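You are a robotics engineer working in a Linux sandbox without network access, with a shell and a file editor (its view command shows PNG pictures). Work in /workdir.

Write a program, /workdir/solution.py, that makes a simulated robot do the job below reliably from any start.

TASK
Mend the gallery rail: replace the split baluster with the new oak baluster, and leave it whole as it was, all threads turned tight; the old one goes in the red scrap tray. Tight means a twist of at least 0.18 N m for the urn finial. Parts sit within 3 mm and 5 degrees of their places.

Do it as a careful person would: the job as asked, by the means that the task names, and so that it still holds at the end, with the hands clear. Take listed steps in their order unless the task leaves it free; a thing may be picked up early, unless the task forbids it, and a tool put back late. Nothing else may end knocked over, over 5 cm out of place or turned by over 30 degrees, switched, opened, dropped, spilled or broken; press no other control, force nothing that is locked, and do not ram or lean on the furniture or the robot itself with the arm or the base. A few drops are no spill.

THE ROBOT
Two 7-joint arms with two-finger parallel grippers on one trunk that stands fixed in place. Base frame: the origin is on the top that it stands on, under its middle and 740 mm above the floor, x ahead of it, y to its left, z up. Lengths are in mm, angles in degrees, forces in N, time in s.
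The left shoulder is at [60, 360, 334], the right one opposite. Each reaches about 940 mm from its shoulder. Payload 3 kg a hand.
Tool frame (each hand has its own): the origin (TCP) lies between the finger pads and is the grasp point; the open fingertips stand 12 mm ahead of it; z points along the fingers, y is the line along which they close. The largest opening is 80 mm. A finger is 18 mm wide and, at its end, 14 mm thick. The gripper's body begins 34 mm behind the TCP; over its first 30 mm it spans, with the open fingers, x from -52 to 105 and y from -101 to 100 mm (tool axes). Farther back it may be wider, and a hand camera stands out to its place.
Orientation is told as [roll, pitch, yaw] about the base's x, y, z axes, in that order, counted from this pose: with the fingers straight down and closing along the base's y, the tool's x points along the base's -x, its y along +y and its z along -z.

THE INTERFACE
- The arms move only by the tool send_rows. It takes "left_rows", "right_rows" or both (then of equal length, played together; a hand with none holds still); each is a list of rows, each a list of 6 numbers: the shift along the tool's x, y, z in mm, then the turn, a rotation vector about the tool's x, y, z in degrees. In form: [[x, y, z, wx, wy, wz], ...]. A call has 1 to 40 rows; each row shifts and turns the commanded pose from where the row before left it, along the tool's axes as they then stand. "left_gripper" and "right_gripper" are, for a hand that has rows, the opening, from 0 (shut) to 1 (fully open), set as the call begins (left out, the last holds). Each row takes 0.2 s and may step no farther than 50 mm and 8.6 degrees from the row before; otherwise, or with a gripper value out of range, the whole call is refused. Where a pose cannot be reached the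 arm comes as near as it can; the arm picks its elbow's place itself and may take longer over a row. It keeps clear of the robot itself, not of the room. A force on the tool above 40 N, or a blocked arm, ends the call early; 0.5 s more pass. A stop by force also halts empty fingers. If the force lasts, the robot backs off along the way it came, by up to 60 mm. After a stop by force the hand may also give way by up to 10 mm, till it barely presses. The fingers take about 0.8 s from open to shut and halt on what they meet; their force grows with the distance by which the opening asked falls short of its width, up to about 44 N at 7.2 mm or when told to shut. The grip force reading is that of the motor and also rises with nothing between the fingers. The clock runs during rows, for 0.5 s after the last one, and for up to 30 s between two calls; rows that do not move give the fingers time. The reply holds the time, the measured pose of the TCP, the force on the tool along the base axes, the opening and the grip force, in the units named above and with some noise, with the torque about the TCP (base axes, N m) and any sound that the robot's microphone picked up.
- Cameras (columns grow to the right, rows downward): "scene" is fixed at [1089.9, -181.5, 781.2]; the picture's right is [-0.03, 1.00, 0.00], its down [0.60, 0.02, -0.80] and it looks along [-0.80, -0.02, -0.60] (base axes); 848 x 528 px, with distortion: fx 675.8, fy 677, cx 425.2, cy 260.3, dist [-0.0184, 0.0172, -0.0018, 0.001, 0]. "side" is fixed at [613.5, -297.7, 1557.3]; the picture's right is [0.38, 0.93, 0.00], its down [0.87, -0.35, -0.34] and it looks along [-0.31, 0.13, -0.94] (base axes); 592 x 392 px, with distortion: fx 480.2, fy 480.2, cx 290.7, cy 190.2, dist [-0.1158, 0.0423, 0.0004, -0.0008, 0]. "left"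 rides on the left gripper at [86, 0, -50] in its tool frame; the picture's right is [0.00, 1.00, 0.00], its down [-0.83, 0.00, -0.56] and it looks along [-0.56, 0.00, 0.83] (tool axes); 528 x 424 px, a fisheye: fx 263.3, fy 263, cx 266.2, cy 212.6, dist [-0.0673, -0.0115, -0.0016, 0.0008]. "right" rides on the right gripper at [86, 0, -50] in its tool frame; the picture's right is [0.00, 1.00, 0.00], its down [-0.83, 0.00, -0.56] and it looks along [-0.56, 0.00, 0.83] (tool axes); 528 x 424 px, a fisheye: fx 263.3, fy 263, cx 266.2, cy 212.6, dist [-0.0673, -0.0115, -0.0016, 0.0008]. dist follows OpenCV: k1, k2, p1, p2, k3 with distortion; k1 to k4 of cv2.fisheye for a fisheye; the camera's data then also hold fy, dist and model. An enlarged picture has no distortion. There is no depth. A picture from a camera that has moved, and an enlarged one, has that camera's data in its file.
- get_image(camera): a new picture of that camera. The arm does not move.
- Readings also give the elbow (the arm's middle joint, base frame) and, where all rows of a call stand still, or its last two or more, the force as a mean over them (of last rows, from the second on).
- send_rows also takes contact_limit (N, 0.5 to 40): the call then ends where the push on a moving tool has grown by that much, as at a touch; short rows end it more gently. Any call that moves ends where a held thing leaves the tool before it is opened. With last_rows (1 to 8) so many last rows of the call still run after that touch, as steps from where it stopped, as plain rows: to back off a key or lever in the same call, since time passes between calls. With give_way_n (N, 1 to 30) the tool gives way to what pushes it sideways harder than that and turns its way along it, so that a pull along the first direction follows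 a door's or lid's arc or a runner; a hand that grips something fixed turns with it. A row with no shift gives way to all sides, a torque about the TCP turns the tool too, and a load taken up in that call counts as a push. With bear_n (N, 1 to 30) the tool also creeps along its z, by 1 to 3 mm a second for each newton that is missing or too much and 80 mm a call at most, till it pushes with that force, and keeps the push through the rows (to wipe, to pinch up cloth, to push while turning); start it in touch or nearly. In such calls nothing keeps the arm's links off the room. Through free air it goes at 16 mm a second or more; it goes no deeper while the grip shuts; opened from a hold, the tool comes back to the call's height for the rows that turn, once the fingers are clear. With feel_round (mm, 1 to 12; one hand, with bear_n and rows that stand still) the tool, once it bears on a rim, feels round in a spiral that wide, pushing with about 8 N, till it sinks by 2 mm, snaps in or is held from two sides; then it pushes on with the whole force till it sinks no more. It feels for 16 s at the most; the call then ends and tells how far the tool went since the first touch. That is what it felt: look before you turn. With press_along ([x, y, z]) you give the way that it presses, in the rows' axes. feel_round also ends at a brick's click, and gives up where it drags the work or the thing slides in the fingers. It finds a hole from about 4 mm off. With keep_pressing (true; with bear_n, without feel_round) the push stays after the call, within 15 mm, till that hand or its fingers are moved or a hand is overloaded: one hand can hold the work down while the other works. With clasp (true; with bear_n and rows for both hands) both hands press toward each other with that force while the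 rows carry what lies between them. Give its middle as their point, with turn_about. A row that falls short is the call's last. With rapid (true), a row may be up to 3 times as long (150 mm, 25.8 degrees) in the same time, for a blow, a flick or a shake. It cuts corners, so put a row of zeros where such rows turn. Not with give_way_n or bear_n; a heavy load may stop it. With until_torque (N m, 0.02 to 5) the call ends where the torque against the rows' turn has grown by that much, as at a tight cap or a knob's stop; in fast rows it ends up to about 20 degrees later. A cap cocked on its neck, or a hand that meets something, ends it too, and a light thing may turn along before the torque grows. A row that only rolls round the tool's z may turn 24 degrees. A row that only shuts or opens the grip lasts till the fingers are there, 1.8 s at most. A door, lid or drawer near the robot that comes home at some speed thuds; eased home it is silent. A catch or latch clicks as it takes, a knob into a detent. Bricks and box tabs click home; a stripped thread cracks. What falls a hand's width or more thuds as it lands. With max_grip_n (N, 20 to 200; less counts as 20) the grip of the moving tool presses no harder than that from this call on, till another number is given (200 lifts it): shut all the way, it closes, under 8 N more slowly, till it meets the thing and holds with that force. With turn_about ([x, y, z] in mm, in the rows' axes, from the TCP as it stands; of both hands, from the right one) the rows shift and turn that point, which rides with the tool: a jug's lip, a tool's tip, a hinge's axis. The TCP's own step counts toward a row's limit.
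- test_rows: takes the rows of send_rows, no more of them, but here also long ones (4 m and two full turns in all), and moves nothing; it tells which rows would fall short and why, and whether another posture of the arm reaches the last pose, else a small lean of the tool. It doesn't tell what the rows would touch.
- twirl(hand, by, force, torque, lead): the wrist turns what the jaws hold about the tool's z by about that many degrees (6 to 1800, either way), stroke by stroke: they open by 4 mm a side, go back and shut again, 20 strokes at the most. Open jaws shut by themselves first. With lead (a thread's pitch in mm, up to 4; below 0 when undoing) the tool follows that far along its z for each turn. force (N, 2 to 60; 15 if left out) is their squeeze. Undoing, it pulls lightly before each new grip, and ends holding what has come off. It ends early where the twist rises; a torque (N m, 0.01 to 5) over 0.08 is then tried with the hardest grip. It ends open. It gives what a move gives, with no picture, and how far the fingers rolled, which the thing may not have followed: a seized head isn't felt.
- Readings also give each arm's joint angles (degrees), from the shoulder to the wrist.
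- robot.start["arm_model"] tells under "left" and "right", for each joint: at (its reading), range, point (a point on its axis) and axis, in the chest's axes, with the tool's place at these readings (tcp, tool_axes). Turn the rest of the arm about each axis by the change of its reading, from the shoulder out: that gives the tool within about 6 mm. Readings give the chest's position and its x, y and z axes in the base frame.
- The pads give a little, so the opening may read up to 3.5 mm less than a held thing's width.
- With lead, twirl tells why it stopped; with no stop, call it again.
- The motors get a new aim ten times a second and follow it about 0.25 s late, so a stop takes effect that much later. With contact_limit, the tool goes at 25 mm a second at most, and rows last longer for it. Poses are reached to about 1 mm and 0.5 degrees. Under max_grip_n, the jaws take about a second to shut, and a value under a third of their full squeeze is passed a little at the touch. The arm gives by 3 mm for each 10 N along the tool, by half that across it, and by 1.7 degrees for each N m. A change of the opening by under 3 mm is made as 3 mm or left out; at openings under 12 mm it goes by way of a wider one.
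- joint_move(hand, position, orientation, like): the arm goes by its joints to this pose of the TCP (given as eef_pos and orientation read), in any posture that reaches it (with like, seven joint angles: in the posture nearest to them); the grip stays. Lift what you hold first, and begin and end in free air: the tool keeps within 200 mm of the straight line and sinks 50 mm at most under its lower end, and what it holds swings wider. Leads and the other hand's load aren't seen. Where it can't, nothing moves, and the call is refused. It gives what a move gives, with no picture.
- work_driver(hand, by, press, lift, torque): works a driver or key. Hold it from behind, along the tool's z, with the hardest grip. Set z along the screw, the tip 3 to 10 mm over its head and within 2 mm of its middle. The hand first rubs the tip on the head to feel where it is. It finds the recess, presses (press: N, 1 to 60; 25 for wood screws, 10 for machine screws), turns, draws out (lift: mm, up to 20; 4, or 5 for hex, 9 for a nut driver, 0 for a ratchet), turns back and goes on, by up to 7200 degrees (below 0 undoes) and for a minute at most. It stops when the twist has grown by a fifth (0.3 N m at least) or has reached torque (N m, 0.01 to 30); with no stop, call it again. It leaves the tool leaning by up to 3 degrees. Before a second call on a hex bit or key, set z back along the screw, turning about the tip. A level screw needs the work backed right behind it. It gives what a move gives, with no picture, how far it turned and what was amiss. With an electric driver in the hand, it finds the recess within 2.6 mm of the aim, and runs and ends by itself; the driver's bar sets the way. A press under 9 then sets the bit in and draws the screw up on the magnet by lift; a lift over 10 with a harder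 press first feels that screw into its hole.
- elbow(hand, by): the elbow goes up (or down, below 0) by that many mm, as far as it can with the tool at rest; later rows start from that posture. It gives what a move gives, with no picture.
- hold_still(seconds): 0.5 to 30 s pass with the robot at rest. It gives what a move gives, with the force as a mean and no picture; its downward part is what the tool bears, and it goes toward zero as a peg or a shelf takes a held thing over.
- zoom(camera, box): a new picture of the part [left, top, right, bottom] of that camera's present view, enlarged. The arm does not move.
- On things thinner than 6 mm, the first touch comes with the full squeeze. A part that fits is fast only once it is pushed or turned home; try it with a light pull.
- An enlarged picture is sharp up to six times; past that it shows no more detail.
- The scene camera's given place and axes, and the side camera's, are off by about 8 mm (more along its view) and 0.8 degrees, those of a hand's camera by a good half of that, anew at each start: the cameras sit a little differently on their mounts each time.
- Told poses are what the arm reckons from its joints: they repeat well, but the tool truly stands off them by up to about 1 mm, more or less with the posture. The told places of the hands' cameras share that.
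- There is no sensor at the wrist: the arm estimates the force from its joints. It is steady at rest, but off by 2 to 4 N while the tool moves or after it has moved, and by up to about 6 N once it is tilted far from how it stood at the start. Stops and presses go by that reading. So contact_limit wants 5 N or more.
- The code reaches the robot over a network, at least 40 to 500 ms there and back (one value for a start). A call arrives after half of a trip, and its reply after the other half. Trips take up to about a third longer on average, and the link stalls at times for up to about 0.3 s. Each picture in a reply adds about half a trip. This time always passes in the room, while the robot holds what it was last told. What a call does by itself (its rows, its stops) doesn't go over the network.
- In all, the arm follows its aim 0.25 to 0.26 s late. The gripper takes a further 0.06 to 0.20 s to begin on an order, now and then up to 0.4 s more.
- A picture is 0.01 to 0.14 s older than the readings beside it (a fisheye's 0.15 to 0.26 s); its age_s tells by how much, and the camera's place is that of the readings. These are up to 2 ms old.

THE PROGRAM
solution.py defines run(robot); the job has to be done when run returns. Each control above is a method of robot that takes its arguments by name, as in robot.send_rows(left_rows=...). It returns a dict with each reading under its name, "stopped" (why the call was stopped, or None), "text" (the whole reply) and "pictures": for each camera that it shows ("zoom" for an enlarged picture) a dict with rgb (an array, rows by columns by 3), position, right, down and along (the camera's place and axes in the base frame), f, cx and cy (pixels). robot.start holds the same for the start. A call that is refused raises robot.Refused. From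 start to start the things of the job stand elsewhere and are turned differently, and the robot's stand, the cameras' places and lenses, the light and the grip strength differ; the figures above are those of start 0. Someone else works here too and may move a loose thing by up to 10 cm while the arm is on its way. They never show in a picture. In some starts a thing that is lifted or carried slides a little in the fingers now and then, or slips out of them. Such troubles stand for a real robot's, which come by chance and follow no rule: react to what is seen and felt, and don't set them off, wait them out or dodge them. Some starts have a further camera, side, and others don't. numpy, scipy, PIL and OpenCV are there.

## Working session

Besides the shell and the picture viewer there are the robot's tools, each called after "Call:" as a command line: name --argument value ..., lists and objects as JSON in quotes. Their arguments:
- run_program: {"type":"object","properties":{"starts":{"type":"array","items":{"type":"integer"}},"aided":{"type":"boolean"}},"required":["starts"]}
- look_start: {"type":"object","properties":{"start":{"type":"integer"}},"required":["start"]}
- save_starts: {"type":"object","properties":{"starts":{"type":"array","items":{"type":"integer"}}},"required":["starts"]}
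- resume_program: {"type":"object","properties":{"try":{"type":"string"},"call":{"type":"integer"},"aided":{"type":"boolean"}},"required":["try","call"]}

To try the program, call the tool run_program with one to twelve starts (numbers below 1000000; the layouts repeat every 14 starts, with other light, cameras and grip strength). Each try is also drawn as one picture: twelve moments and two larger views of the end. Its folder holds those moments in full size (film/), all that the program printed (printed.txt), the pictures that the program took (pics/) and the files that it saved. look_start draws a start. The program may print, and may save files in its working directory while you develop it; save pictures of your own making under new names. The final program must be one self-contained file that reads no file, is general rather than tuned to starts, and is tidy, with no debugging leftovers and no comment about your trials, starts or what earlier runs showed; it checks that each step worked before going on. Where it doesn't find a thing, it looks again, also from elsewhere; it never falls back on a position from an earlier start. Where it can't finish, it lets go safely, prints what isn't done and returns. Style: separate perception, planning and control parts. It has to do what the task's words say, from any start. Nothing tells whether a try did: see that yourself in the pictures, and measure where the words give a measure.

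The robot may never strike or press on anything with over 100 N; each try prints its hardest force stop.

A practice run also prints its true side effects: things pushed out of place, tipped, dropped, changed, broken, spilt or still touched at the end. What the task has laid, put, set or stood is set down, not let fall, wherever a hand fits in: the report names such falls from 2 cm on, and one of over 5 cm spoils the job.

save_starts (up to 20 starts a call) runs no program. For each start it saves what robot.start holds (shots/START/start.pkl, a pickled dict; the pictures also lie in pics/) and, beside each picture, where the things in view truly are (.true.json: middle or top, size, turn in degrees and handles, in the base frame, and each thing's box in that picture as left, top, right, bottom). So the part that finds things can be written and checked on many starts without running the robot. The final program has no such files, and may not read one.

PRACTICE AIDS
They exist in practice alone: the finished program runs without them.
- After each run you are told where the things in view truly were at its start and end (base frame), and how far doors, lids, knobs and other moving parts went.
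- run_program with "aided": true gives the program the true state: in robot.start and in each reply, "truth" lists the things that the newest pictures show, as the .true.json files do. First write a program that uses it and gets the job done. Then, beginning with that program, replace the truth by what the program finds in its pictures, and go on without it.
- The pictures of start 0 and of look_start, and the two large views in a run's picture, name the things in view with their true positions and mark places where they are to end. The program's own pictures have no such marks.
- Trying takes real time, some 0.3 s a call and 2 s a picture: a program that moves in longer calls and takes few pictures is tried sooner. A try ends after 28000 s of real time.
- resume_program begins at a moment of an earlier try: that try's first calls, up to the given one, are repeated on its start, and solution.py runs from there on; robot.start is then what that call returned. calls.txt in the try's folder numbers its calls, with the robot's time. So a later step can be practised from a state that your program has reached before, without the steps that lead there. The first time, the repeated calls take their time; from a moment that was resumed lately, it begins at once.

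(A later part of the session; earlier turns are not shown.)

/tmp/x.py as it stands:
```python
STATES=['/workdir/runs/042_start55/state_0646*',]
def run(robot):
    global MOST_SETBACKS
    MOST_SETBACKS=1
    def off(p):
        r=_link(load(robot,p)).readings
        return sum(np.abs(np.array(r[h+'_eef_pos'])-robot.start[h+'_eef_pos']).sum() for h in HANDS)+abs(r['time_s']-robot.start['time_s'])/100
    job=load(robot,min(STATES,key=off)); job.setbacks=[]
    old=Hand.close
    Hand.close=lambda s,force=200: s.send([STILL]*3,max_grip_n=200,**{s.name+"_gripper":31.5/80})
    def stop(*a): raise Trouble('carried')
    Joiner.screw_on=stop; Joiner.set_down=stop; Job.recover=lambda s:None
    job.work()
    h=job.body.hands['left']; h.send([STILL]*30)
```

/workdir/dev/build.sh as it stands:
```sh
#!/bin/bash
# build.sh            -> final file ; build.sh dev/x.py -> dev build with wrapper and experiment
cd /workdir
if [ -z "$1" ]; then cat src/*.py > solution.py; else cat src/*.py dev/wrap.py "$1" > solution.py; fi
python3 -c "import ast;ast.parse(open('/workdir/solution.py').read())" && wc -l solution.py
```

View /workdir/runs/045_start1004/film.png

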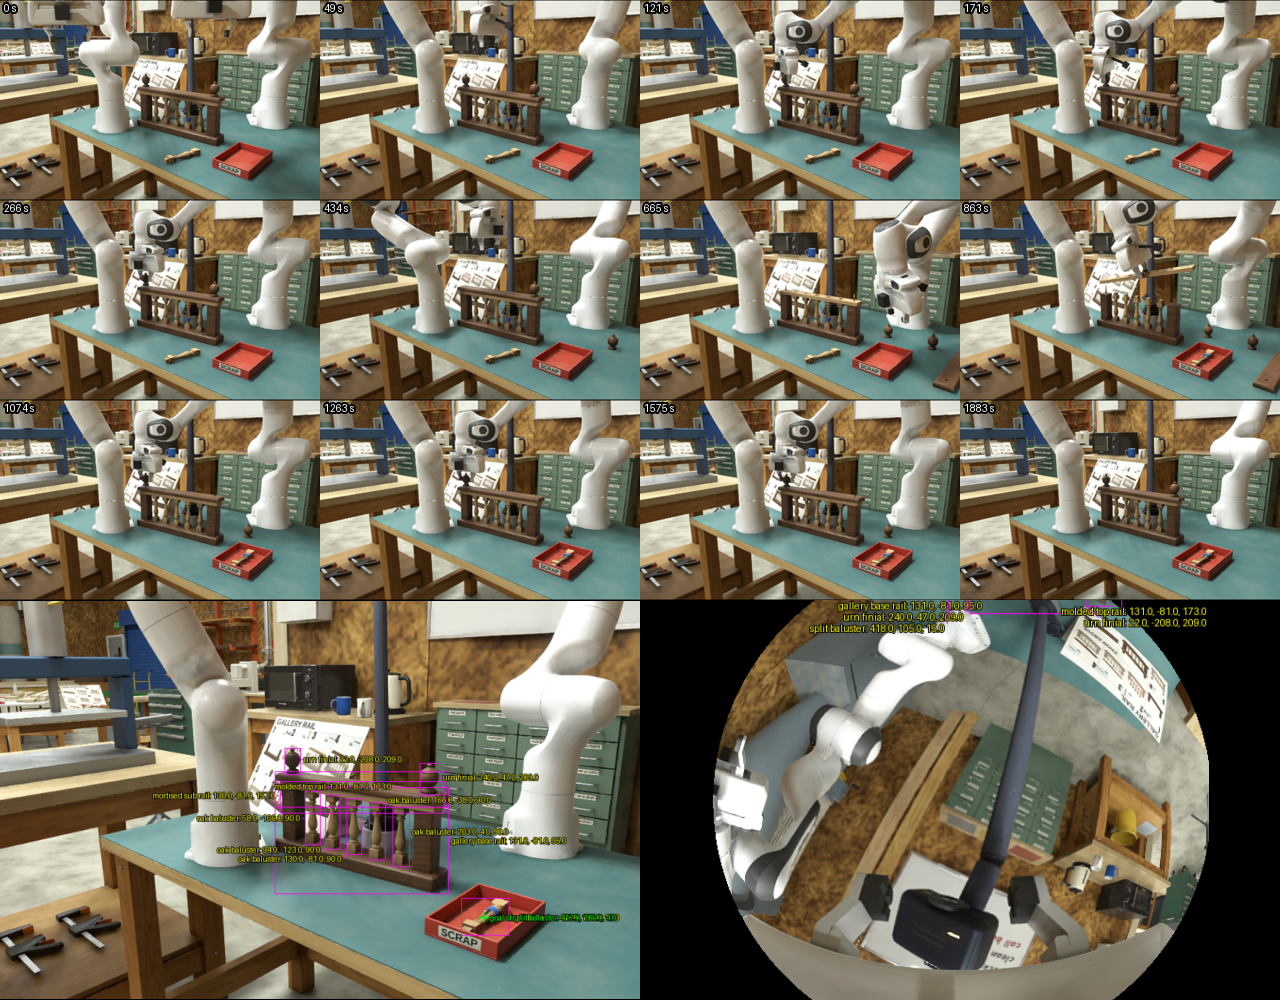

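```bash
cd /workdir; ls runs/045_start1004 | head; head -c 1500 runs/045_start1004/calls.txt; echo; grep -c . runs/045_start1004/calls.txt
```

```text
calls.txt
film
film.png
pics
printed.txt
solution.py
1 1.4 s joint_move
2 2.8 s joint_move
3 4.1 s joint_move
4 5.4 s joint_move
5 8.0 s joint_move
6 10.5 s joint_move
7 13.0 s joint_move
8 13.8 s send_rows
9 13.8 s get_image
10 15.8 s joint_move
11 16.8 s joint_move
12 17.8 s joint_move
13 19.3 s send_rows
14 19.4 s get_image
15 21.4 s joint_move
16 22.5 s joint_move
17 24.1 s send_rows
18 24.1 s get_image
19 26.0 s joint_move
20 27.8 s joint_move
21 28.6 s send_rows
22 28.6 s get_image
23 36.0 s joint_move
24 37.6 s joint_move
25 39.2 s joint_move
26 40.0 s send_rows
27 40.0 s get_image
28 40.4 s zoom
29 40.5 s zoom
30 42.5 s joint_move
31 43.2 s send_rows
32 43.3 s get_image
33 43.7 s zoom
34 43.8 s zoom
35 46.7 s joint_move
36 49.2 s joint_move
37 51.6 s joint_move
38 54.1 s joint_move
39 54.8 s send_rows
40 54.9 s get_image
41 55.3 s zoom
42 55.4 s zoom
43 57.8 s joint_move
44 59.6 s joint_move
45 60.4 s send_rows
46 60.5 s get_image
47 60.8 s zoom
48 60.9 s zoom
49 63.2 s joint_move
50 65.2 s joint_move
51 66.0 s send_rows
52 66.0 s get_image
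53 66.4 s zoom
54 66.5 s zoom
55 72.8 s joint_move
56 74.1 s joint_move
57 75.9 s joint_move
58 77.5 s send_rows
59 77.5 s zoom
60 83.1 s joint_move
61 84.2 s joint_move
62 85.0 s send_rows
63 85.1 s zoom
64 106.8 s send_rows
65 110.2 s joint_move
66 112.1 s joint_move
67 114.1 s joint_move
68 115.0 s joint_move
69 115.7 s send_rows
70 115.8 s get_image
71 116.1 s zoom
72 116.2 s zoom
73 117.5 s send_rows
74 118.3 s send_rows
75 118.4 s get_image
76 120.9 s send_rows
77 122.0 s send_
1009
```

Call:
run_program --starts '[1007,1008,1009,1010,1011,1012,1013]' --aided false

```text
start 1007: the program ran to its end; ended at 922 s after 475 calls; force stops 0; side effects: none; picture: runs/046_start1007/film.png
truly, at the start (base frame, mm): gallery base rail middle [151.0, -89.0, 95.0], turned 43.0 degrees; oak baluster middle [69.0, -165.0, 90.0], turned 43.0 degrees; oak baluster middle [110.0, -127.0, 90.0], turned 43.0 degrees; oak baluster middle [151.0, -89.0, 90.0], turned 43.0 degrees; oak baluster middle [372.0, -55.0, 11.0], turned 83.0 degrees; oak baluster middle [232.0, -12.0, 90.0], turned 43.0 degrees; mortised sub rail middle [151.0, -89.0, 157.0], turned 43.0 degrees; molded top rail middle [151.0, -89.0, 173.0], turned 43.0 degrees; urn finial middle [28.0, -204.0, 209.0], turned 43.0 degrees; urn finial middle [273.0, 26.0, 209.0], turned 43.0 degrees; split baluster middle [191.0, -50.0, 90.0], turned 43.0 degrees; red scrap tray top [417.0, 106.0, 4.0], turned 45.0 degrees
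truly, at the end (base frame, mm): gallery base rail middle [152.0, -88.0, 95.0], turned 43.0 degrees; oak baluster middle [71.0, -165.0, 90.0], turned 43.0 degrees; oak baluster middle [111.0, -127.0, 90.0], turned 43.0 degrees; oak baluster middle [152.0, -88.0, 90.0], turned 43.0 degrees; oak baluster middle [300.0, -32.0, 11.0], turned -52.0 degrees; oak baluster middle [233.0, -11.0, 90.0], turned 43.0 degrees; mortised sub rail middle [222.0, 220.0, 25.0], turned 50.0 degrees; molded top rail middle [220.0, 219.0, 9.0], turned 51.0 degrees; urn finial middle [260.0, -230.0, 28.0], turned 113.0 degrees; urn finial middle [480.0, 310.0, 28.0], turned 149.0 degrees; split baluster middle [418.0, 106.0, 15.0], turned -135.0 degrees; red scrap tray top [417.0, 106.0, 4.0], turned 45.0 degrees
Step: find the parts
Step: take off the finial
Step: take off the finial
Step: take off the top rail
Step: take off the sub rail
Step: scrap the split baluster
Step: fit the new baluster
Setback: the left arm was stopped: stopped (left hand): the held thing left the tool; the commanded pose is now the measured one
Step: find the new baluster
Step: fit the new baluster
Setback: no way to get at the new baluster
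Step: fit the new baluster
Setback: no way to get at the new baluster
Step: fit the new baluster
Setback: no way to get at the new baluster
Step: fit the new baluster
Setback: no way to get at the new baluster
Step: fit the new baluster
Setback: no way to get at the new baluster
Step: fit the new baluster
Setback: no way to get at the new baluster
Step: fit the new baluster
Setback: no way to get at the new baluster
Not done: sub rail not in its place; top rail not in its place; finial not in its place; finial not in its place; new baluster not in its place; finial not tight; finial not tight.

start 1008: the program ran to its end; ended at 1412 s after 850 calls; force stops 0; side effects: none; picture: runs/046_start1008/film.png
truly, at the start (base frame, mm): gallery base rail middle [148.0, -87.0, 95.0], turned 29.0 degrees; oak baluster middle [51.0, -143.0, 90.0], turned 29.0 degrees; oak baluster middle [99.0, -115.0, 90.0], turned 29.0 degrees; oak baluster middle [148.0, -87.0, 90.0], turned 29.0 degrees; oak baluster middle [433.0, -61.0, 11.0], turned 53.0 degrees; oak baluster middle [246.0, -32.0, 90.0], turned 29.0 degrees; mortised sub rail middle [148.0, -87.0, 157.0], turned 29.0 degrees; molded top rail middle [148.0, -87.0, 173.0], turned 29.0 degrees; urn finial middle [2.0, -170.0, 209.0], turned 29.0 degrees; urn finial middle [294.0, -5.0, 209.0], turned 29.0 degrees; split baluster middle [197.0, -60.0, 90.0], turned 29.0 degrees; red scrap tray top [417.0, 106.0, 4.0], turned 45.0 degrees
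truly, at the end (base frame, mm): gallery base rail middle [149.0, -87.0, 95.0], turned 30.0 degrees; oak baluster middle [51.0, -142.0, 90.0], turned 30.0 degrees; oak baluster middle [100.0, -115.0, 90.0], turned 30.0 degrees; oak baluster middle [149.0, -87.0, 90.0], turned 30.0 degrees; oak baluster middle [197.0, -59.0, 90.0], turned 30.0 degrees; oak baluster middle [246.0, -32.0, 90.0], turned 29.0 degrees; mortised sub rail middle [148.0, -87.0, 157.0], turned 30.0 degrees; molded top rail middle [149.0, -87.0, 173.0], turned 30.0 degrees; urn finial middle [3.0, -170.0, 209.0], turned 118.0 degrees; urn finial middle [295.0, -4.0, 209.0], turned 26.0 degrees; split baluster middle [418.0, 106.0, 15.0], turned -134.0 degrees; red scrap tray top [417.0, 106.0, 4.0], turned 45.0 degrees
Step: find the parts
Step: take off the finial
Step: take off the finial
Step: take off the top rail
Step: take off the sub rail
Step: scrap the split baluster
Step: fit the new baluster
Step: fit the sub rail
Step: fit the top rail
Step: fit the finial
Step: fit the finial
Step: check the result
The gallery rail is mended.

start 1009: the program ran to its end; ended at 1601 s after 993 calls; force stops 1, the hardest at 40 N; side effects: none; picture: runs/046_start1009/film.png
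truly, at the start (base frame, mm): gallery base rail middle [148.0, -90.0, 95.0], turned 36.0 degrees; oak baluster middle [57.0, -156.0, 90.0], turned 36.0 degrees; oak baluster middle [103.0, -123.0, 90.0], turned 36.0 degrees; oak baluster middle [148.0, -90.0, 90.0], turned 36.0 degrees; oak baluster middle [400.0, -70.0, 11.0], turned 53.0 degrees; oak baluster middle [239.0, -25.0, 90.0], turned 36.0 degrees; mortised sub rail middle [148.0, -90.0, 157.0], turned 36.0 degrees; molded top rail middle [148.0, -90.0, 173.0], turned 36.0 degrees; urn finial middle [12.0, -189.0, 209.0], turned 36.0 degrees; urn finial middle [284.0, 8.0, 209.0], turned 36.0 degrees; split baluster middle [193.0, -58.0, 90.0], turned 36.0 degrees; red scrap tray top [417.0, 106.0, 4.0], turned 45.0 degrees
truly, at the end (base frame, mm): gallery base rail middle [147.0, -90.0, 95.0], turned 36.0 degrees; oak baluster middle [56.0, -156.0, 90.0], turned 36.0 degrees; oak baluster middle [102.0, -123.0, 90.0], turned 36.0 degrees; oak baluster middle [147.0, -91.0, 90.0], turned 36.0 degrees; oak baluster middle [192.0, -58.0, 90.0], turned 36.0 degrees; oak baluster middle [237.0, -25.0, 90.0], turned 36.0 degrees; mortised sub rail middle [147.0, -91.0, 157.0], turned 36.0 degrees; molded top rail middle [148.0, -91.0, 173.0], turned 36.0 degrees; urn finial middle [11.0, -189.0, 209.0], turned 96.0 degrees; urn finial middle [283.0, 8.0, 209.0], turned 36.0 degrees; split baluster middle [434.0, 92.0, 15.0], turned -99.0 degrees; red scrap tray top [417.0, 106.0, 4.0], turned 45.0 degrees
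truly, parts that move: air compressor safety valve ring slides from 0 (shut) to 8 (open) mm: -0 at the start, -0 to -0 on the way, -0 at the end
Step: find the parts
Step: take off the finial
Step: take off the finial
Step: take off the top rail
Step: take off the sub rail
Step: scrap the split baluster
Setback: the left arm was stopped: stopped (left hand): the held thing left the tool; the commanded pose is now the measured one
Step: find the split baluster
Step: fit the new baluster
Setback: the right hand was stopped: stopped in row 16 (right hand): the held thing left the tool; the commanded pose is now the measured one
Step: find the new baluster
Step: fit the new baluster
Step: fit the sub rail
Setback: the right hand was stopped: stopped in row 11 (right hand): the held thing left the tool; the commanded pose is now the measured one
Step: find the sub rail
Step: fit the sub rail
Setback: the right hand was stopped: stopped in row 1 (right hand): the force on the tool passed its limit at 40 N (the readings are from after the stop); the commanded pose is now the measured one
Step: fit the sub rail
Step: fit the top rail
Step: fit the finial
Step: fit the finial
Step: check the result
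The gallery rail is mended.

start 1010: the program ran to its end; ended at 1622 s after 834 calls; force stops 0; side effects: none; picture: runs/046_start1010/film.png
truly, at the start (base frame, mm): gallery base rail middle [208.0, -79.0, 95.0], turned 109.0 degrees; oak baluster middle [244.0, -185.0, 90.0], turned 109.0 degrees; oak baluster middle [226.0, -132.0, 90.0], turned 109.0 degrees; oak baluster middle [208.0, -79.0, 90.0], turned 109.0 degrees; oak baluster middle [349.0, 163.0, 11.0], turned 98.0 degrees; oak baluster middle [172.0, 27.0, 90.0], turned 109.0 degrees; mortised sub rail middle [208.0, -79.0, 157.0], turned 109.0 degrees; molded top rail middle [208.0, -79.0, 173.0], turned 109.0 degrees; urn finial middle [262.0, -238.0, 209.0], turned 109.0 degrees; urn finial middle [154.0, 80.0, 209.0], turned 109.0 degrees; split baluster middle [190.0, -26.0, 90.0], turned 109.0 degrees; red scrap tray top [220.0, 270.0, 4.0], turned 90.0 degrees
truly, at the end (base frame, mm): gallery base rail middle [208.0, -78.0, 95.0], turned 108.0 degrees; oak baluster middle [243.0, -184.0, 90.0], turned 108.0 degrees; oak baluster middle [225.0, -131.0, 90.0], turned 108.0 degrees; oak baluster middle [208.0, -78.0, 90.0], turned 108.0 degrees; oak baluster middle [190.0, -25.0, 90.0], turned -72.0 degrees; oak baluster middle [173.0, 29.0, 90.0], turned 108.0 degrees; mortised sub rail middle [208.0, -78.0, 157.0], turned 108.0 degrees; molded top rail middle [208.0, -78.0, 173.0], turned 108.0 degrees; urn finial middle [261.0, -237.0, 209.0], turned -158.0 degrees; urn finial middle [155.0, 82.0, 209.0], turned -136.0 degrees; split baluster middle [220.0, 270.0, 15.0], turned -90.0 degrees; red scrap tray top [220.0, 270.0, 4.0], turned 90.0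 degrees
Step: find the parts
Step: take off the finial
Step: take off the finial
Step: take off the top rail
Step: take off the sub rail
Step: scrap the split baluster
Step: fit the new baluster
Step: fit the sub rail
Step: fit the top rail
Step: fit the finial
Step: fit the finial
Step: check the result
The gallery rail is mended.

start 1011: the program ran to its end; ended at 1768 s after 1248 calls; force stops 0; side effects: none; picture: runs/046_start1011/film.png
truly, at the start (base frame, mm): gallery base rail middle [169.0, -109.0, 95.0], turned 91.0 degrees; oak baluster middle [171.0, -221.0, 90.0], turned 91.0 degrees; oak baluster middle [170.0, -165.0, 90.0], turned 91.0 degrees; oak baluster middle [169.0, -109.0, 90.0], turned 91.0 degrees; oak baluster middle [295.0, 123.0, 11.0], turned 108.0 degrees; oak baluster middle [167.0, 3.0, 90.0], turned 91.0 degrees; mortised sub rail middle [169.0, -109.0, 157.0], turned 91.0 degrees; molded top rail middle [169.0, -109.0, 173.0], turned 91.0 degrees; urn finial middle [172.0, -277.0, 209.0], turned 91.0 degrees; urn finial middle [166.0, 59.0, 209.0], turned 91.0 degrees; split baluster middle [168.0, -53.0, 90.0], turned 91.0 degrees; red scrap tray top [220.0, 270.0, 4.0], turned 90.0 degrees
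truly, at the end (base frame, mm): gallery base rail middle [169.0, -110.0, 95.0], turned 91.0 degrees; oak baluster middle [171.0, -222.0, 90.0], turned 91.0 degrees; oak baluster middle [170.0, -166.0, 90.0], turned 91.0 degrees; oak baluster middle [169.0, -110.0, 90.0], turned 91.0 degrees; oak baluster middle [169.0, -54.0, 90.0], turned -89.0 degrees; oak baluster middle [168.0, 2.0, 90.0], turned 91.0 degrees; mortised sub rail middle [170.0, -111.0, 157.0], turned 91.0 degrees; molded top rail middle [170.0, -109.0, 173.0], turned 91.0 degrees; urn finial middle [171.0, -278.0, 209.0], turned 66.0 degrees; urn finial middle [167.0, 58.0, 209.0], turned 92.0 degrees; split baluster middle [221.0, 269.0, 15.0], turned -90.0 degrees; red scrap tray top [220.0, 270.0, 4.0], turned 90.0 degrees
Step: find the parts
Step: take off the finial
Step: take off the finial
Step: take off the top rail
Step: take off the sub rail
Step: scrap the split baluster
Step: fit the new baluster
Step: fit the sub rail
Step: fit the top rail
Step: fit the finial
Step: fit the finial
Step: check the result
The gallery rail is mended.

start 1012: the program ran to its end; ended at 1757 s after 1228 calls; force stops 0; side effects: none; picture: runs/046_start1012/film.png
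truly, at the start (base frame, mm): gallery base rail middle [143.0, -78.0, 95.0], turned 59.0 degrees; oak baluster middle [84.0, -174.0, 90.0], turned 59.0 degrees; oak baluster middle [113.0, -126.0, 90.0], turned 59.0 degrees; oak baluster middle [143.0, -78.0, 90.0], turned 59.0 degrees; oak baluster middle [381.0, -102.0, 11.0], turned 34.0 degrees; oak baluster middle [201.0, 17.0, 90.0], turned 59.0 degrees; mortised sub rail middle [143.0, -78.0, 157.0], turned 59.0 degrees; molded top rail middle [143.0, -78.0, 173.0], turned 59.0 degrees; urn finial middle [55.0, -222.0, 209.0], turned 59.0 degrees; urn finial middle [230.0, 65.0, 209.0], turned 59.0 degrees; split baluster middle [172.0, -31.0, 90.0], turned 59.0 degrees; red scrap tray top [417.0, 106.0, 4.0], turned 45.0 degrees; red scrap tray middle [417.0, 106.0, 15.0], turned 45.0 degrees
truly, at the end (base frame, mm): gallery base rail middle [143.0, -78.0, 95.0], turned 58.0 degrees; oak baluster middle [85.0, -174.0, 90.0], turned 58.0 degrees; oak baluster middle [114.0, -126.0, 90.0], turned 58.0 degrees; oak baluster middle [143.0, -78.0, 90.0], turned 58.0 degrees; oak baluster middle [173.0, -31.0, 90.0], turned -122.0 degrees; oak baluster middle [202.0, 17.0, 90.0], turned 58.0 degrees; mortised sub rail middle [143.0, -78.0, 157.0], turned 58.0 degrees; molded top rail middle [143.0, -79.0, 173.0], turned 58.0 degrees; urn finial middle [55.0, -221.0, 209.0], turned 33.0 degrees; urn finial middle [232.0, 65.0, 209.0], turned -114.0 degrees; split baluster middle [419.0, 106.0, 15.0], turned -135.0 degrees; red scrap tray top [417.0, 106.0, 4.0], turned 45.0 degrees
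truly, parts that move: air compressor safety valve ring slides from 0 (shut) to 8 (open) mm: -0 at the start, -0 to -0 on the way, -0 at the end
Step: find the parts
Step: take off the finial
Step: take off the finial
Step: take off the top rail
Step: take off the sub rail
Step: scrap the split baluster
Step: fit the new baluster
Step: fit the sub rail
Step: fit the top rail
Step: fit the finial
Step: fit the finial
Setback: the finial is not where it was
Step: find the finial
Step: fit the finial
Step: check the result
The gallery rail is mended.

start 1013: the program ran to its end; ended at 1350 s after 835 calls; force stops 0; side effects: none; picture: runs/046_start1013/film.png
truly, at the start (base frame, mm): gallery base rail middle [136.0, -48.0, 95.0], turned 54.0 degrees; oak baluster middle [70.0, -139.0, 90.0], turned 54.0 degrees; oak baluster middle [103.0, -93.0, 90.0], turned 54.0 degrees; oak baluster middle [136.0, -48.0, 90.0], turned 54.0 degrees; oak baluster middle [383.0, -30.0, 11.0], turned 15.0 degrees; oak baluster middle [201.0, 43.0, 90.0], turned 54.0 degrees; mortised sub rail middle [136.0, -48.0, 157.0], turned 54.0 degrees; molded top rail middle [136.0, -48.0, 173.0], turned 54.0 degrees; urn finial middle [38.0, -184.0, 209.0], turned 54.0 degrees; urn finial middle [234.0, 89.0, 209.0], turned 54.0 degrees; split baluster middle [168.0, -2.0, 90.0], turned 54.0 degrees; red scrap tray top [417.0, 177.0, 4.0], turned 45.0 degrees; red scrap tray middle [417.0, 177.0, 15.0], turned 45.0 degrees
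truly, at the end (base frame, mm): gallery base rail middle [136.0, -45.0, 95.0], turned 54.0 degrees; oak baluster middle [70.0, -135.0, 90.0], turned 54.0 degrees; oak baluster middle [103.0, -90.0, 90.0], turned 54.0 degrees; oak baluster middle [136.0, -46.0, 90.0], turned 54.0 degrees; oak baluster middle [169.0, 0.0, 90.0], turned -126.0 degrees; oak baluster middle [202.0, 45.0, 90.0], turned 54.0 degrees; mortised sub rail middle [136.0, -45.0, 157.0], turned 54.0 degrees; molded top rail middle [136.0, -45.0, 173.0], turned 54.0 degrees; urn finial middle [37.0, -181.0, 209.0], turned 32.0 degrees; urn finial middle [235.0, 91.0, 209.0], turned 54.0 degrees; split baluster middle [418.0, 178.0, 15.0], turned -135.0 degrees; red scrap tray top [417.0, 177.0, 4.0], turned 45.0 degrees
Step: find the parts
Step: take off the finial
Step: take off the finial
Step: take off the top rail
Step: take off the sub rail
Step: scrap the split baluster
Step: fit the new baluster
Step: fit the sub rail
Step: fit the top rail
Step: fit the finial
Step: fit the finial
Step: check the result
The gallery rail is mended.
```

View /workdir/runs/046_start1007/film.png

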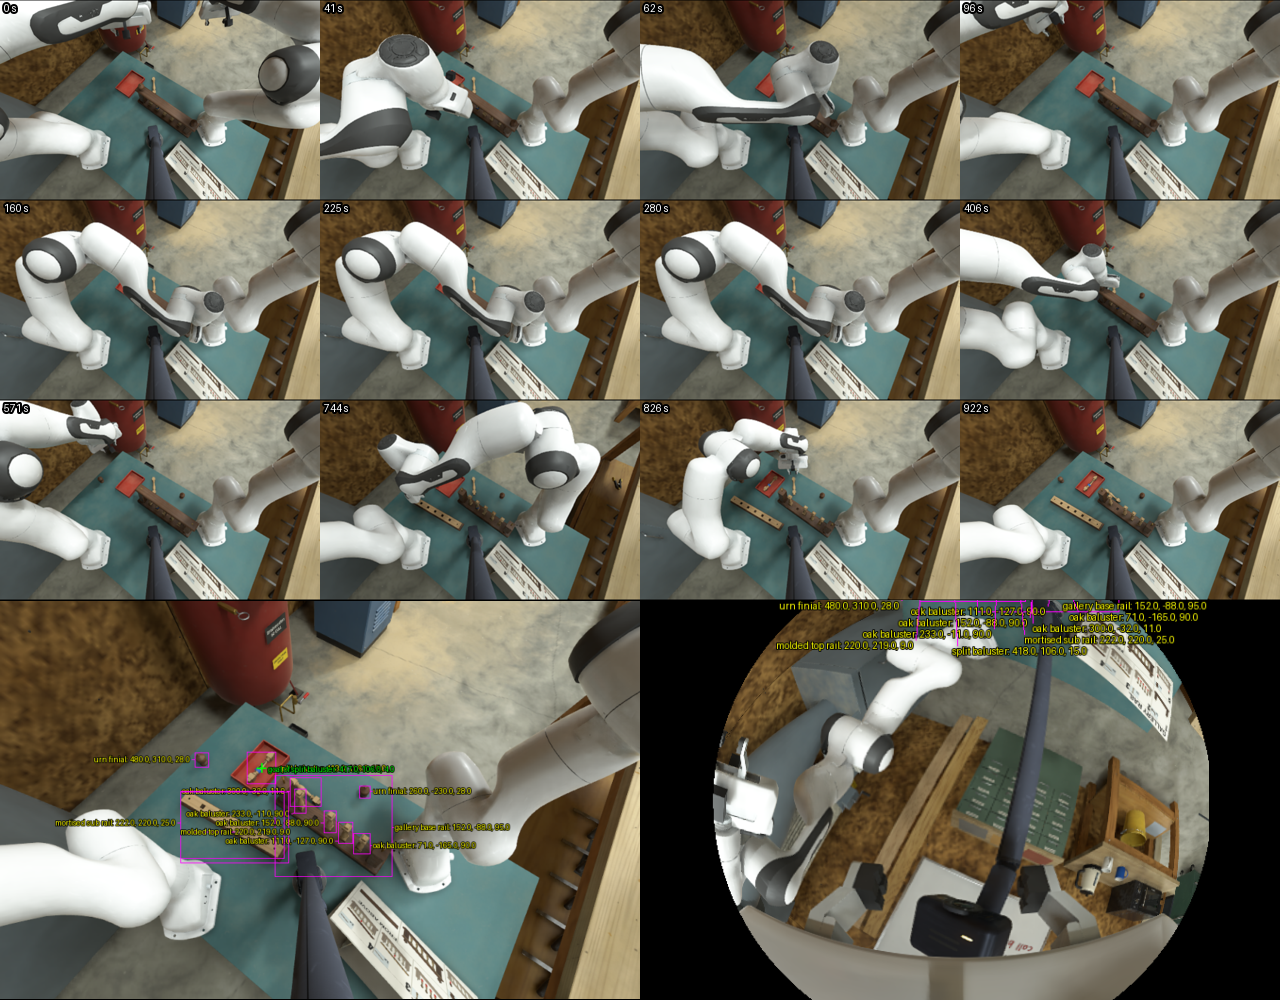

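```bash
cd /workdir; cp solution.py /tmp/solution_v1.py; cp -r src /tmp/src_bak7; cat /tmp/mc.py; echo ----; cat dev/lib.py dev/x10.py dev/res.sh dev/x9.py; echo ----; cat dev/wrap.py; ls -d runs/*_start{13,27,41,55}
```

```text
from st import *
rng=np.random.default_rng(int(sys.argv[2])); what=sys.argv[1]
runs=[(30,s) for s in range(28,35)]+[(31,s) for s in (35,36,38,39,40,41)]+[(35,s) for s in range(44,49)]
tally={}
for trial in range(int(sys.argv[3])):
    run,start=runs[rng.integers(len(runs))]
    pat={'finial':'*take-off-the-finial*','baluster':'*fit-the-new*','rail':'*fit-the-top-rail*'}[what]
    j=state(run,start,pat); sc=j.scene; P=j.body.planner; d=j.dispatcher
    for a in P.arms.values(): a.q=P.rest_posture(a)
    part={'finial':[f for f in sc.finials if f.base is sc.frame][:1],'baluster':[sc.new],'rail':[sc.top_rail]}[what][0]
    c=(sc.frame.pose@part.seat)[:3,3]
    while True:
        xy=c[:2]+rng.normal(0,140,2); rest=part.kind.restings[-1]; T=flat_pose(*xy,0,rng.uniform(0,360))@rest.pose; part.put(T)
        m=part.middle; pts=apply(T,part.kind.boxes.centre[-1]+part.kind.boxes.half[-1]*CORNERS)
        if part.kind.boxes.gap(T[None],sc.obstacles([part]))[0]>0 and sc.table.depth(pts).min()>10 and np.linalg.norm(pts[:,:2],axis=1).min()>58 and min(np.linalg.norm(pts-a.foot,axis=1).min() for a in P.arms.values())>115: break
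    t0=time.process_time(); plain=handling(part).grasps+handling(part).spare_grasps
    r='plain' if d.picks(part,plain) else 'awkward' if d.picks(part,plain+awkward_grasps(part),-8) else 'NONE'
    if r=='NONE':
        try: g=d.slide(part); r='drag'; print('  drag',g.arm.name,g.way.round(),'z',(part.pose@g.grasp)[:3,2].round(1),'%.1f %.0fs'%(g.pick.score,time.process_time()-t0)) if trial<12 else 0
        except Trouble: pass
    tally[r]=tally.get(r,0)+1
    if r=='NONE':
        L=inverse(sc.frame.pose); ax=L[:3,:3]@T[:3,0 if is_rail(part) else 2]
        print(start,'at',m[:2].round(),'in frame',apply(L,m)[:2].round(),'yaw %.0f'%heading(ax),'gap %.0f'%part.kind.boxes.gap(T[None],sc.obstacles([part]))[0],"ways",len(d.ways_into_the_open(part)),flush=True)
print(what,tally)
----
import glob,sys,json,pickle,time
import numpy as np, cv2
from PIL import Image
sys.path.insert(0,'/workdir/dev')
from mont import mont
from cam import load_pic, rect
np.set_printoptions(suppress=True,linewidth=200,precision=2)
exec(''.join(open(f).read() for f in sorted(glob.glob('/workdir/src/*.py'))))
def overlay(view,shape,others=Shape(),gamma=.7,scale=1,most=1500):
    im=(255*(view.rgb/255.)**gamma).astype('u1')
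    if scale!=1: im=cv2.resize(im,None,fx=scale,fy=scale,interpolation=cv2.INTER_CUBIC)
    e=view.visible_edges(shape,others,most)
    for u,v in (view.project(e[:,0])[0]+.5)*scale-.5:
        cv2.circle(im,(int(round(u*16)),int(round(v*16))),8,(0,255,0),-1,cv2.LINE_AA,4)
    return im
def pic(run,n): return load_pic(glob.glob(f'/workdir/runs/{run:03d}_*/pics/{n:03d}_*.png')[0])
def run(robot):
    global MOST_SETBACKS
    MOST_SETBACKS=6
    def off(p):
        r=_link(load(robot,p)).readings
        return sum(np.abs(np.array(r[h+'_eef_pos'])-robot.start[h+'_eef_pos']).sum() for h in HANDS)+abs(r['time_s']-robot.start['time_s'])/100
    best=min(STATES,key=off); print('state',best,off(best))
    job=load(robot,best); job.setbacks=[]; job.work(); job.finish()
#!/bin/bash
# res.sh run:start:call ...
cd /workdir; s=""; for a in "$@"; do IFS=: read r n c <<<"$a"; s="$s'/workdir/runs/$(printf %03d $((10#$r)))_start$n/state_$(printf %04d $((10#$c)))*',"; done
(echo "STATES=[$s]"; cat dev/${X:-x10}.py) > /tmp/x.py; dev/build.sh /tmp/x.py
def run(robot):
    global MOST_SETBACKS
    MOST_SETBACKS=12
    job=Job(Spy(robot)); job.work(); job.finish()
----


# ---------------- dev wrapper ----------------
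import time as _time, pickle as _pickle, os as _os, sys as _sys
np.set_printoptions(suppress=True,linewidth=220,precision=2)
_T0=_time.time()
_LOG=open('log.txt','w',buffering=1)
_print=print
def log(*a): _print(*a,file=_LOG)
class Spy:
    def __init__(s,r,n=0): s.r=r; s.start=r.start; s.Refused=r.Refused; s.n=n; s.truth={}; s.last=r.start
    def __getattr__(s,name):
        f=getattr(s.r,name)
        def g(**kw):
            t=_time.time(); s.n+=1
            try: r=f(**kw)
            except s.Refused as e: log(f'#{s.n}',name,'REFUSED',e,kw); raise
            h=kw.get('hand') or kw.get('camera') or ('left' if 'left_rows' in kw else 'right')
            k={a.replace(h+'_',''):(b if 'rows' not in a else f'{len(b)}:{np.sum(b,0).round(1).tolist()}') for a,b in kw.items() if a not in('hand','camera','position','orientation','like')}
            o=f"#{s.n} {_time.time()-_T0:.0f}s {name} {h[0]} {' '.join(f'{a}={b}' for a,b in k.items())}"
            if h+'_eef_pos' in r:
                s.last=r
                o+=f" t={r['time_s']} p={r[h+'_eef_pos']} o={r[h+'_orientation']} F={r[h+'_contact_force']} M={r[h+'_moment']} w={r[h+'_gripper_width']}/{r[h+'_grip_force']}".replace(', ',',')
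                if 'like' in kw: o+=f" q={np.round(r[h+'_joint angles']).astype(int).tolist()} dq={np.abs(np.array(r[h+'_joint angles'])-kw['like']).max():.0f}".replace(', ',',')
                extra=[l for l in r['text'].split('\n') if not l.startswith(('left_','right_','time_s','chest','head pan')) and 'joints allow' not in l]
                if extra: o+='\n     >> '+' | '.join(extra)
            log(o)
            if 'truth' in r and name in('get_image','zoom'):
                new=[f"{t['name'][:9]}{[int(v) for v in t['centre']]}/{t['yaw']:.0f}/{t['tilt']:.0f}".replace(' ','') for t in r['truth'] if 'centre' in t and 'yaw' in t]
                ch=[x for x in new if x not in s.truth]
                for x in new: s.truth[x]=1
                if ch: log('     TRUTH',' '.join(ch))
            return r
        return g
_fit_pose=fit_pose
_FITS=[0]
def overlay(view,shape,others=Shape()):
    im=(255*(view.rgb/255.)**.7).astype('u1')
    e=view.visible_edges(shape,others,600)
    for u,v in view.project(e[:,0])[0]: cv2.circle(im,(int(round(u*16)),int(round(v*16))),8,(0,255,0),-1,cv2.LINE_AA,4)
    return cv2.copyMakeBorder(im,0,max(0,528-im.shape[0]),0,0,cv2.BORDER_CONSTANT)[:528]
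def fit_pose(views,shape,guess,spread,others=Shape(),pivot=None):
    f=_fit_pose(views,shape,guess,spread,others,pivot); _FITS[0]+=1
    pv=guess if pivot is None else pivot
    log(f"   fit{_FITS[0]} {_sys._getframe(1).f_code.co_name} d={untwist(inverse(pv)@f.pose@inverse(guess)@pv)} at={f.pose[:3,3]} yaw={heading(f.pose[:3,0]):.2f} m={f.match:.2f} n={f.count} sd={np.sqrt(np.diag(np.linalg.inv(f.information+np.diag(np.array(spread,float)**-2))))}")
    if views: cv2.imwrite(f'fit{_FITS[0]:03d}.jpg',np.hstack([overlay(v,shape.at(f.pose),others) for v in views[:4]])[...,::-1])
    return f
_solve_mount=solve_mount
def solve_mount(s):
    r=_solve_mount(s); log('   MOUNT',untwist(inverse(CAMERA_ON_TOOL)@r[0]),'frame',untwist(r[1])); return r
_Trouble_init=Trouble.__init__
def _ti(s,*a): _Trouble_init(s,*a); log('   TROUBLE',*a)
Trouble.__init__=_ti
def _link(job): return job.body.hands['left'].link
def save(job,name):
    link=_link(job); spy=link.robot; link.robot=None
    for v in job.scout.views+[h.first_view for h in job.body.hands.values()]: v.__dict__.pop('logarithm',None); v.__dict__.pop('tints',None)
    keep=job.scout.views
    if name!='explored': job.scout.views=[]
    class P(_pickle.Pickler):
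        def persistent_id(s,o):
            if isinstance(o,type) and globals().get(o.__name__) is o and o.__name__ not in('Rotation',): return o.__name__
            if isinstance(o,Kind): return next(k for k,v in globals().items() if v is o and k.endswith('_KIND'))
    link.readings.pop('pictures',None)
    with open(f'state_{spy.n:04d}_{name}.pkl','wb') as f: P(f).dump(job)
    job.scout.views=keep
    link.robot=spy; log('=== SAVED',spy.n,name)
def load(robot,pattern):
    import glob
    path=glob.glob(pattern)[0]
    class U(_pickle.Unpickler):
        def persistent_load(s,k): return globals()[k]
    job=U(open(path,'rb')).load(); _link(job).robot=Spy(robot,int(_os.path.basename(path).split('_')[1]))
    if not isinstance(job.setbacks,list): job.setbacks=[]
    return job
def print(*a): _print(*a); log('###',f'{_time.time()-_T0:.0f}s cpu={_time.process_time():.0f}',*a)
_next_step=Job.next_step
def _ns(job):
    step=_next_step(job)
    if job.scene.split is not None:
        save(job,'explored' if not getattr(job,'_ex',0) else (step[0] if step else 'done').replace(' ','-')); job._ex=1
    return step
Job.next_step=_ns
_transfer=Dispatcher.transfer
def _tr(s,part,goals):
    t0=_time.process_time(); t=_transfer(s,part,goals); P=t.drop.place.pose
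    log(f'   PLAN {part.name} {t.arm.name} scores {t.pick.score:.1f} {t.drop.score:.1f} to {apply(P,part.kind.boxes.centre.mean(0))} yaw {heading(level_with(part,P)[:3,0]):.0f} cpu {_time.process_time()-t0:.0f}'); return t
Dispatcher.transfer=_tr
_mh=Scout.measure_held
def _m(s,hand,part):
    o=part.offset; _mh(s,hand,part); g=min(handling(part).grasps,key=lambda g:np.abs(untwist(part.offset@g)).sum())
    log('   HELD',part.name,'change',untwist(part.offset@inverse(o)),'vs nominal',untwist(part.offset@g),'at',part.pose[:3,3])
Scout.measure_held=_m
_taped=Scout.taped
def _tp(s,part,views):
    r=_taped(s,part,views); log('   TAPE',round(r,2)); return r
Scout.taped=_tp
runs/021_start13
runs/023_start13
runs/025_start13
runs/026_start27
runs/029_start27
runs/031_start41
runs/042_start55
runs/043_start55
runs/044_start55
```

```bash
cd /workdir; cat /tmp/sl.py; echo ---; cat /tmp/sl2.py; echo ---; cat /tmp/chain.py
```

```text
import re,glob
runs=0
for f in sorted(glob.glob('/workdir/runs/0[23]*/log.txt')):
    L=open(f).read().split('\n'); step=''; n=0
    if any('Step: find the parts' in l for l in L): runs+=1
    for i,l in enumerate(L):
        if 'Step:' in l: step=l.split('Step: ')[1]
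        if 'TROUBLE' in l and ('left the t' in l or 'has left' in l):
            prev=[x for x in L[:i] if x.startswith('#') and ' p=' in x]
            k=max((j for j,x in enumerate(prev) if 'max_grip_n=200' in x),default=0)
            p=re.search(r'p=(\[[^\]]*\])',prev[-1])[1]; key={'finial':'urn','top rail':'mold','sub rail':'mort','split baluster':'split','new baluster':'oak'}
            kk=next((v for a,v in key.items() if a in step),'')
            T=next((t for x in L[i:i+400] if 'TRUTH' in x for t in x.split()[1:] if t.startswith(kk) and not(kk=='oak' and ',90]' in t)),'?')
            print(f[14:25],step[:24].ljust(24),prev[-1].split()[2][:5],'calls after grip',len(prev)-1-k,p,T)
print(runs)
---
import re,glob,numpy as np
for f in sorted(glob.glob('/workdir/runs/*/log.txt')):
    L=open(f).read().split('\n'); step=''; g=None; path=0; last=None
    for i,l in enumerate(L):
        m=re.search(r'Step: (.*)',l)
        if m: step=m[1]
        m=re.match(r'#(\d+) \S+ (\w+) ([lr]) .* t=([\d.]+) p=(\[[^\]]*\]).* w=([\d.]+)/([\d.]+)',l)
        if not m: continue
        p=np.array(eval(m[5])); w=float(m[6]); t=float(m[4])
        if 'max_grip_n=200' in l: g=(t,p,w); path=0; last=p; continue
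        if 'gripper=' in l or m[2]=='twirl': g=None
        if g and g[2]>10:
            path+=np.linalg.norm(p-last); last=p
            if w<g[2]-6:
                if 'finial' in step or 'scenario' in step and 30<g[2]<36:
                    nxt=next((x for x in L[i:i+120] if 'TRUTH' in x and 'urnf' in x),'')
                    print(f[14:25],m[1],step,'from',g[1].round().astype(int),'at',p.round().astype(int),'path %.0f t %.0f'%(path,t-g[0]),m[2],re.findall(r'urnfinia(\S+)',nxt))
                g=None
---
from st import *
def chain(job,part,goalf):
    d=job.dispatcher; P=d.planner
    for n in range(6):
        for a in P.arms.values(): a.q=P.rest_posture(a)
        t0=time.process_time(); goals=goalf()
        try: t=d.transfer(part,goals); print('  direct',t.arm.name,round(time.process_time()-t0)); return
        except Trouble: pass
        for level,s in enumerate(d.stopovers(part,goals)):
            if not s: continue
            try: t=d.transfer(part,s)
            except Trouble: continue
            part.put(t.drop.place.pose); print('  level',level,len(s),t.arm.name,part.middle.round(),'up',part.pose[2,2].round(),round(time.process_time()-t0),'s',flush=True); break
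        else: print('  stuck',round(time.process_time()-t0)); return
if __name__=='__main__':
  for a in sys.argv[1:]:
    r,s,c,nm=a.split(':'); job=state(int(r),int(s),c+'*'); sc=job.scene
    part=sc.new if nm=='new' else min((f for f in sc.finials if f.base is None),key=lambda f:f.pose[2,2])
    print(a,part.middle.round()); chain(job,part,lambda:job.dispatcher.seat(part))
```

```bash
cd /workdir/dev; export OMP_NUM_THREADS=1 PYTHONPATH=.:$PYTHONPATH; (timeout 560 python3 /tmp/mc.py baluster 1 70 > /tmp/mc_b.txt 2>&1 &) ; timeout 560 python3 /tmp/mc.py rail 1 60 > /tmp/mc_r.txt 2>&1; sleep 5; cat /tmp/mc_b.txt /tmp/mc_r.txt
```

```text
38 at [ 36. -52.] in frame [-39.  93.] yaw -46 gap 3 ways 1
40 at [99. 69.] in frame [-42. 123.] yaw -144 gap 17 ways 0
46 at [266. 141.] in frame [251.   8.] yaw -43 gap 1 ways 0
31 at [ 72. -32.] in frame [78. 96.] yaw 4 gap 47 ways 3
31 at [112. -14.] in frame [96. 56.] yaw 2 gap 9 ways 5
45 at [-132.  -53.] in frame [ 62. 299.] yaw -21 gap 50 ways 4
39 at [96.  8.] in frame [ 57. 110.] yaw -133 gap 19 ways 6
41 at [42.  2.] in frame [-16. 141.] yaw 58 gap 42 ways 2
45 at [ 32. -94.] in frame [ 17. 136.] yaw -81 gap 31 ways 4
46 at [  9. -91.] in frame [-81. 109.] yaw 104 gap 4 ways 0
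40 at [96. 54.] in frame [-53. 114.] yaw -126 gap 19 ways 2
45 at [277. -34.] in frame [  73. -110.] yaw -171 gap 9 ways 3
36 at [206.  42.] in frame [ 2. 84.] yaw -25 gap 11 ways 5
34 at [260. 128.] in frame [174.  66.] yaw 163 gap 12 ways 5
29 at [125.  36.] in frame [ 56. 117.] yaw -57 gap 19 ways 5
30 at [299. -42.] in frame [  6. -97.] yaw 174 gap 9 ways 2
32 at [114.   6.] in frame [57. 69.] yaw -13 gap 11 ways 6
39 at [112. -38.] in frame [13. 89.] yaw 155 gap 17 ways 1
40 at [   1. -134.] in frame [-249.   37.] yaw 101 gap 28 ways 1
32 at [139.  72.] in frame [126.  82.] yaw -19 gap 18 ways 1
47 at [252.   4.] in frame [108. -66.] yaw 165 gap 6 ways 1
44 at [ 132. -231.] in frame [-119.  121.] yaw -134 gap 31 ways 6
45 at [  91. -141.] in frame [-31.  79.] yaw -5 gap 28 ways 0
48 at [39. 67.] in frame [-39. 144.] yaw 114 gap 15 ways 0
44 at [36. 56.] in frame [184. 120.] yaw 25 gap 50 ways 3
32 at [ 199. -235.] in frame [-105. -129.] yaw -143 gap 23 ways 0
41 at [-18. -60.] in frame [-102.  137.] yaw 124 gap 1 ways 0
45 at [-133.  -91.] in frame [ 24. 302.] yaw 128 gap 25 ways 0
baluster {'awkward': 10, 'NONE': 28, 'plain': 30, 'drag': 2}
36 at [34.  6.] in frame [-142.  183.] yaw -175 gap 55 ways 0
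38 at [106.  37.] in frame [74. 97.] yaw -4 gap 10 ways 2
30 at [47. 37.] in frame [162. 117.] yaw -2 gap 56 ways 1
  drag right [-69. -58.   0.] z [-0.  -0.6 -0.8] -0.6 12s
39 at [  59. -380.] in frame [-332.  106.] yaw 178 gap 34 ways 0
31 at [34. -3.] in frame [107. 134.] yaw -179 gap 71 ways 0
46 at [40. 47.] in frame [ 55. 152.] yaw 15 gap 41 ways 3
46 at [-62.  32.] in frame [-11. 232.] yaw 41 gap 3 ways 0
45 at [ 259. -240.] in frame [-134.  -88.] yaw -173 gap 5 ways 0
40 at [ 57. 239.] in frame [ 39. 279.] yaw -91 gap 48 ways 0
41 at [-1. 44.] in frame [-19. 201.] yaw 42 gap 3 ways 0
36 at [ 76. -48.] in frame [-152.  116.] yaw 7 gap 51 ways 1
41 at [ 104. -428.] in frame [-267. -214.] yaw -177 gap 33 ways 0
44 at [-10. -53.] in frame [ 96. 200.] yaw -26 gap 31 ways 1
28 at [ 273. -128.] in frame [ 89. -96.] yaw 8 gap 9 ways 1
44 at [  38. -307.] in frame [-160.  235.] yaw -130 gap 74 ways 0
29 at [293. 109.] in frame [234.  78.] yaw -81 gap 0 ways 1
31 at [  96. -346.] in frame [-237.   78.] yaw -169 gap 24 ways 0
39 at [ 11. 297.] in frame [337. 225.] yaw 134 gap 23 ways 0
48 at [ -23. -249.] in frame [-273.  -77.] yaw -5 gap 25 ways 0
28 at [ 65. 146.] in frame [ 44. 245.] yaw -170 gap 27 ways 3
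32 at [-74.  38.] in frame [-15. 247.] yaw -130 gap 5 ways 0
39 at [ 53. -14.] in frame [ 32. 150.] yaw 159 gap 1 ways 0
47 at [121. 237.] in frame [221. 178.] yaw 158 gap 95 ways 0
30 at [ -4. -52.] in frame [ 94. 194.] yaw -135 gap 2 ways 0
44 at [ -10. -253.] in frame [-93. 263.] yaw 114 gap 39 ways 2
34 at [105.  82.] in frame [ 23. 119.] yaw 170 gap 6 ways 0
40 at [  75. -268.] in frame [-281. -114.] yaw -170 gap 20 ways 0
32 at [ 24. -49.] in frame [-39. 118.] yaw -176 gap 33 ways 1
41 at [112.  48.] in frame [ 65. 126.] yaw 18 gap 8 ways 4
34 at [ 61. 256.] in frame [ 88. 286.] yaw 93 gap 54 ways 0
39 at [  22. -325.] in frame [-281.  148.] yaw 13 gap 6 ways 3
```

```bash
cd /workdir; sed -i "s#runs/0\[23\]\*/log#runs/0[234]*/log#" /tmp/sl.py; python3 /tmp/sl.py | cut -c1-150
```

```text
023_start8/ take off the finial      joint calls after grip 7 [448.2,230.9,222.5] urnfinia[372,-5,18]/49/90
025_start5/ fit the top rail         send_ calls after grip 1 [421.0,399.0,57.8] moldedto[421,400,9]/140/0
025_start8/ take off the finial      joint calls after grip 5 [422.9,61.6,242.8] urnfinia[418,60,28]/97/0
026_start17 take off the finial      send_ calls after grip 17 [172.0,-277.6,218.6] urnfinia[188,-257,215]/33/0
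026_start18 scrap the split baluster joint calls after grip 6 [460.0,9.4,111.2] splitbal[427,43,29]/29/77
026_start18 fit the top rail         send_ calls after grip 1 [249.5,210.2,95.4] moldedto[253,206,9]/31/0
026_start24 take off the top rail    send_ calls after grip 8 [250.0,260.4,62.9] moldedto[251,262,9]/35/0
026_start27 scrap the split baluster joint calls after grip 6 [491.9,27.9,96.2] splitbal[442,62,28]/-140/77
029_start27 take off the finial      joint calls after grip 7 [216.8,-162.3,273.2] urnfinia[-220,-128,-722]/88/90
030_start32 fit the new baluster     send_ calls after grip 1 [412.6,-148.3,87.1] oakbalus[406,-97,11]/-152/90
031_start35 fit the new baluster     joint calls after grip 6 [352.7,45.2,207.0] oakbalus[292,-48,11]/-1/90
031_start35 fit the finial           send_ calls after grip 1 [150.7,-221.0,74.8] urnfinia[151,-221,28]/83/0
031_start37 fit the sub rail         send_ calls after grip 1 [260.3,259.4,113.3] mortised[252,266,25]/50/0
031_start40 scrap the split baluster joint calls after grip 4 [341.9,-1.2,196.7] splitbal[319,-70,11]/-9/90
031_start40 fit the finial           joint calls after grip 4 [515.4,465.8,275.6] urnfinia[1620,417,-722]/-50/90
035_start43 take off the finial      send_ calls after grip 3 [284.3,8.1,249.4] urnfinia[32,80,18]/164/90
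035_start43 scrap the split baluster joint calls after grip 6 [488.7,23.5,97.9] splitbal[423,79,25]/-16/80
035_start43 fit the new baluster     joint calls after grip 5 [284.3,-116.7,191.2] oakbalus[309,-94,11]/104/90
035_start43 fit the top rail         send_ calls after grip 1 [249.1,190.2,88.5] moldedto[247,190,9]/51/0
035_start45 fit the new baluster     joint calls after grip 3 [340.1,138.5,112.5] oakbalus[268,164,11]/128/90
035_start47 fit the new baluster     send_ calls after grip 1 [398.5,-85.7,96.5] oakbalus[391,-47,11]/19/90
036_start49 take off the sub rail    send_ calls after grip 1 [259.4,56.3,223.3] ?
036_start50 scenario                 joint calls after grip 5 [469.0,11.4,162.5] urnfinia[544,18,18]/144/90
036_start50 fit the finial           send_ calls after grip 1 [231.0,248.5,61.6] urnfinia[230,251,18]/-150/90
039_start49 fit the top rail         send_ calls after grip 1 [291.7,321.5,40.7] moldedto[298,314,9]/40/0
042_start55 fit the finial           joint calls after grip 8 [254.4,-168.8,198.3] urnfinia[721,-851,-722]/122/90
043_start55 fit the finial           joint calls after grip 13 [254.3,-168.6,196.8] ?
57
```

```bash
cd /workdir; pkill -f mc.py; dev/build.sh dev/x9.py
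```

```text
2541 solution.py
```

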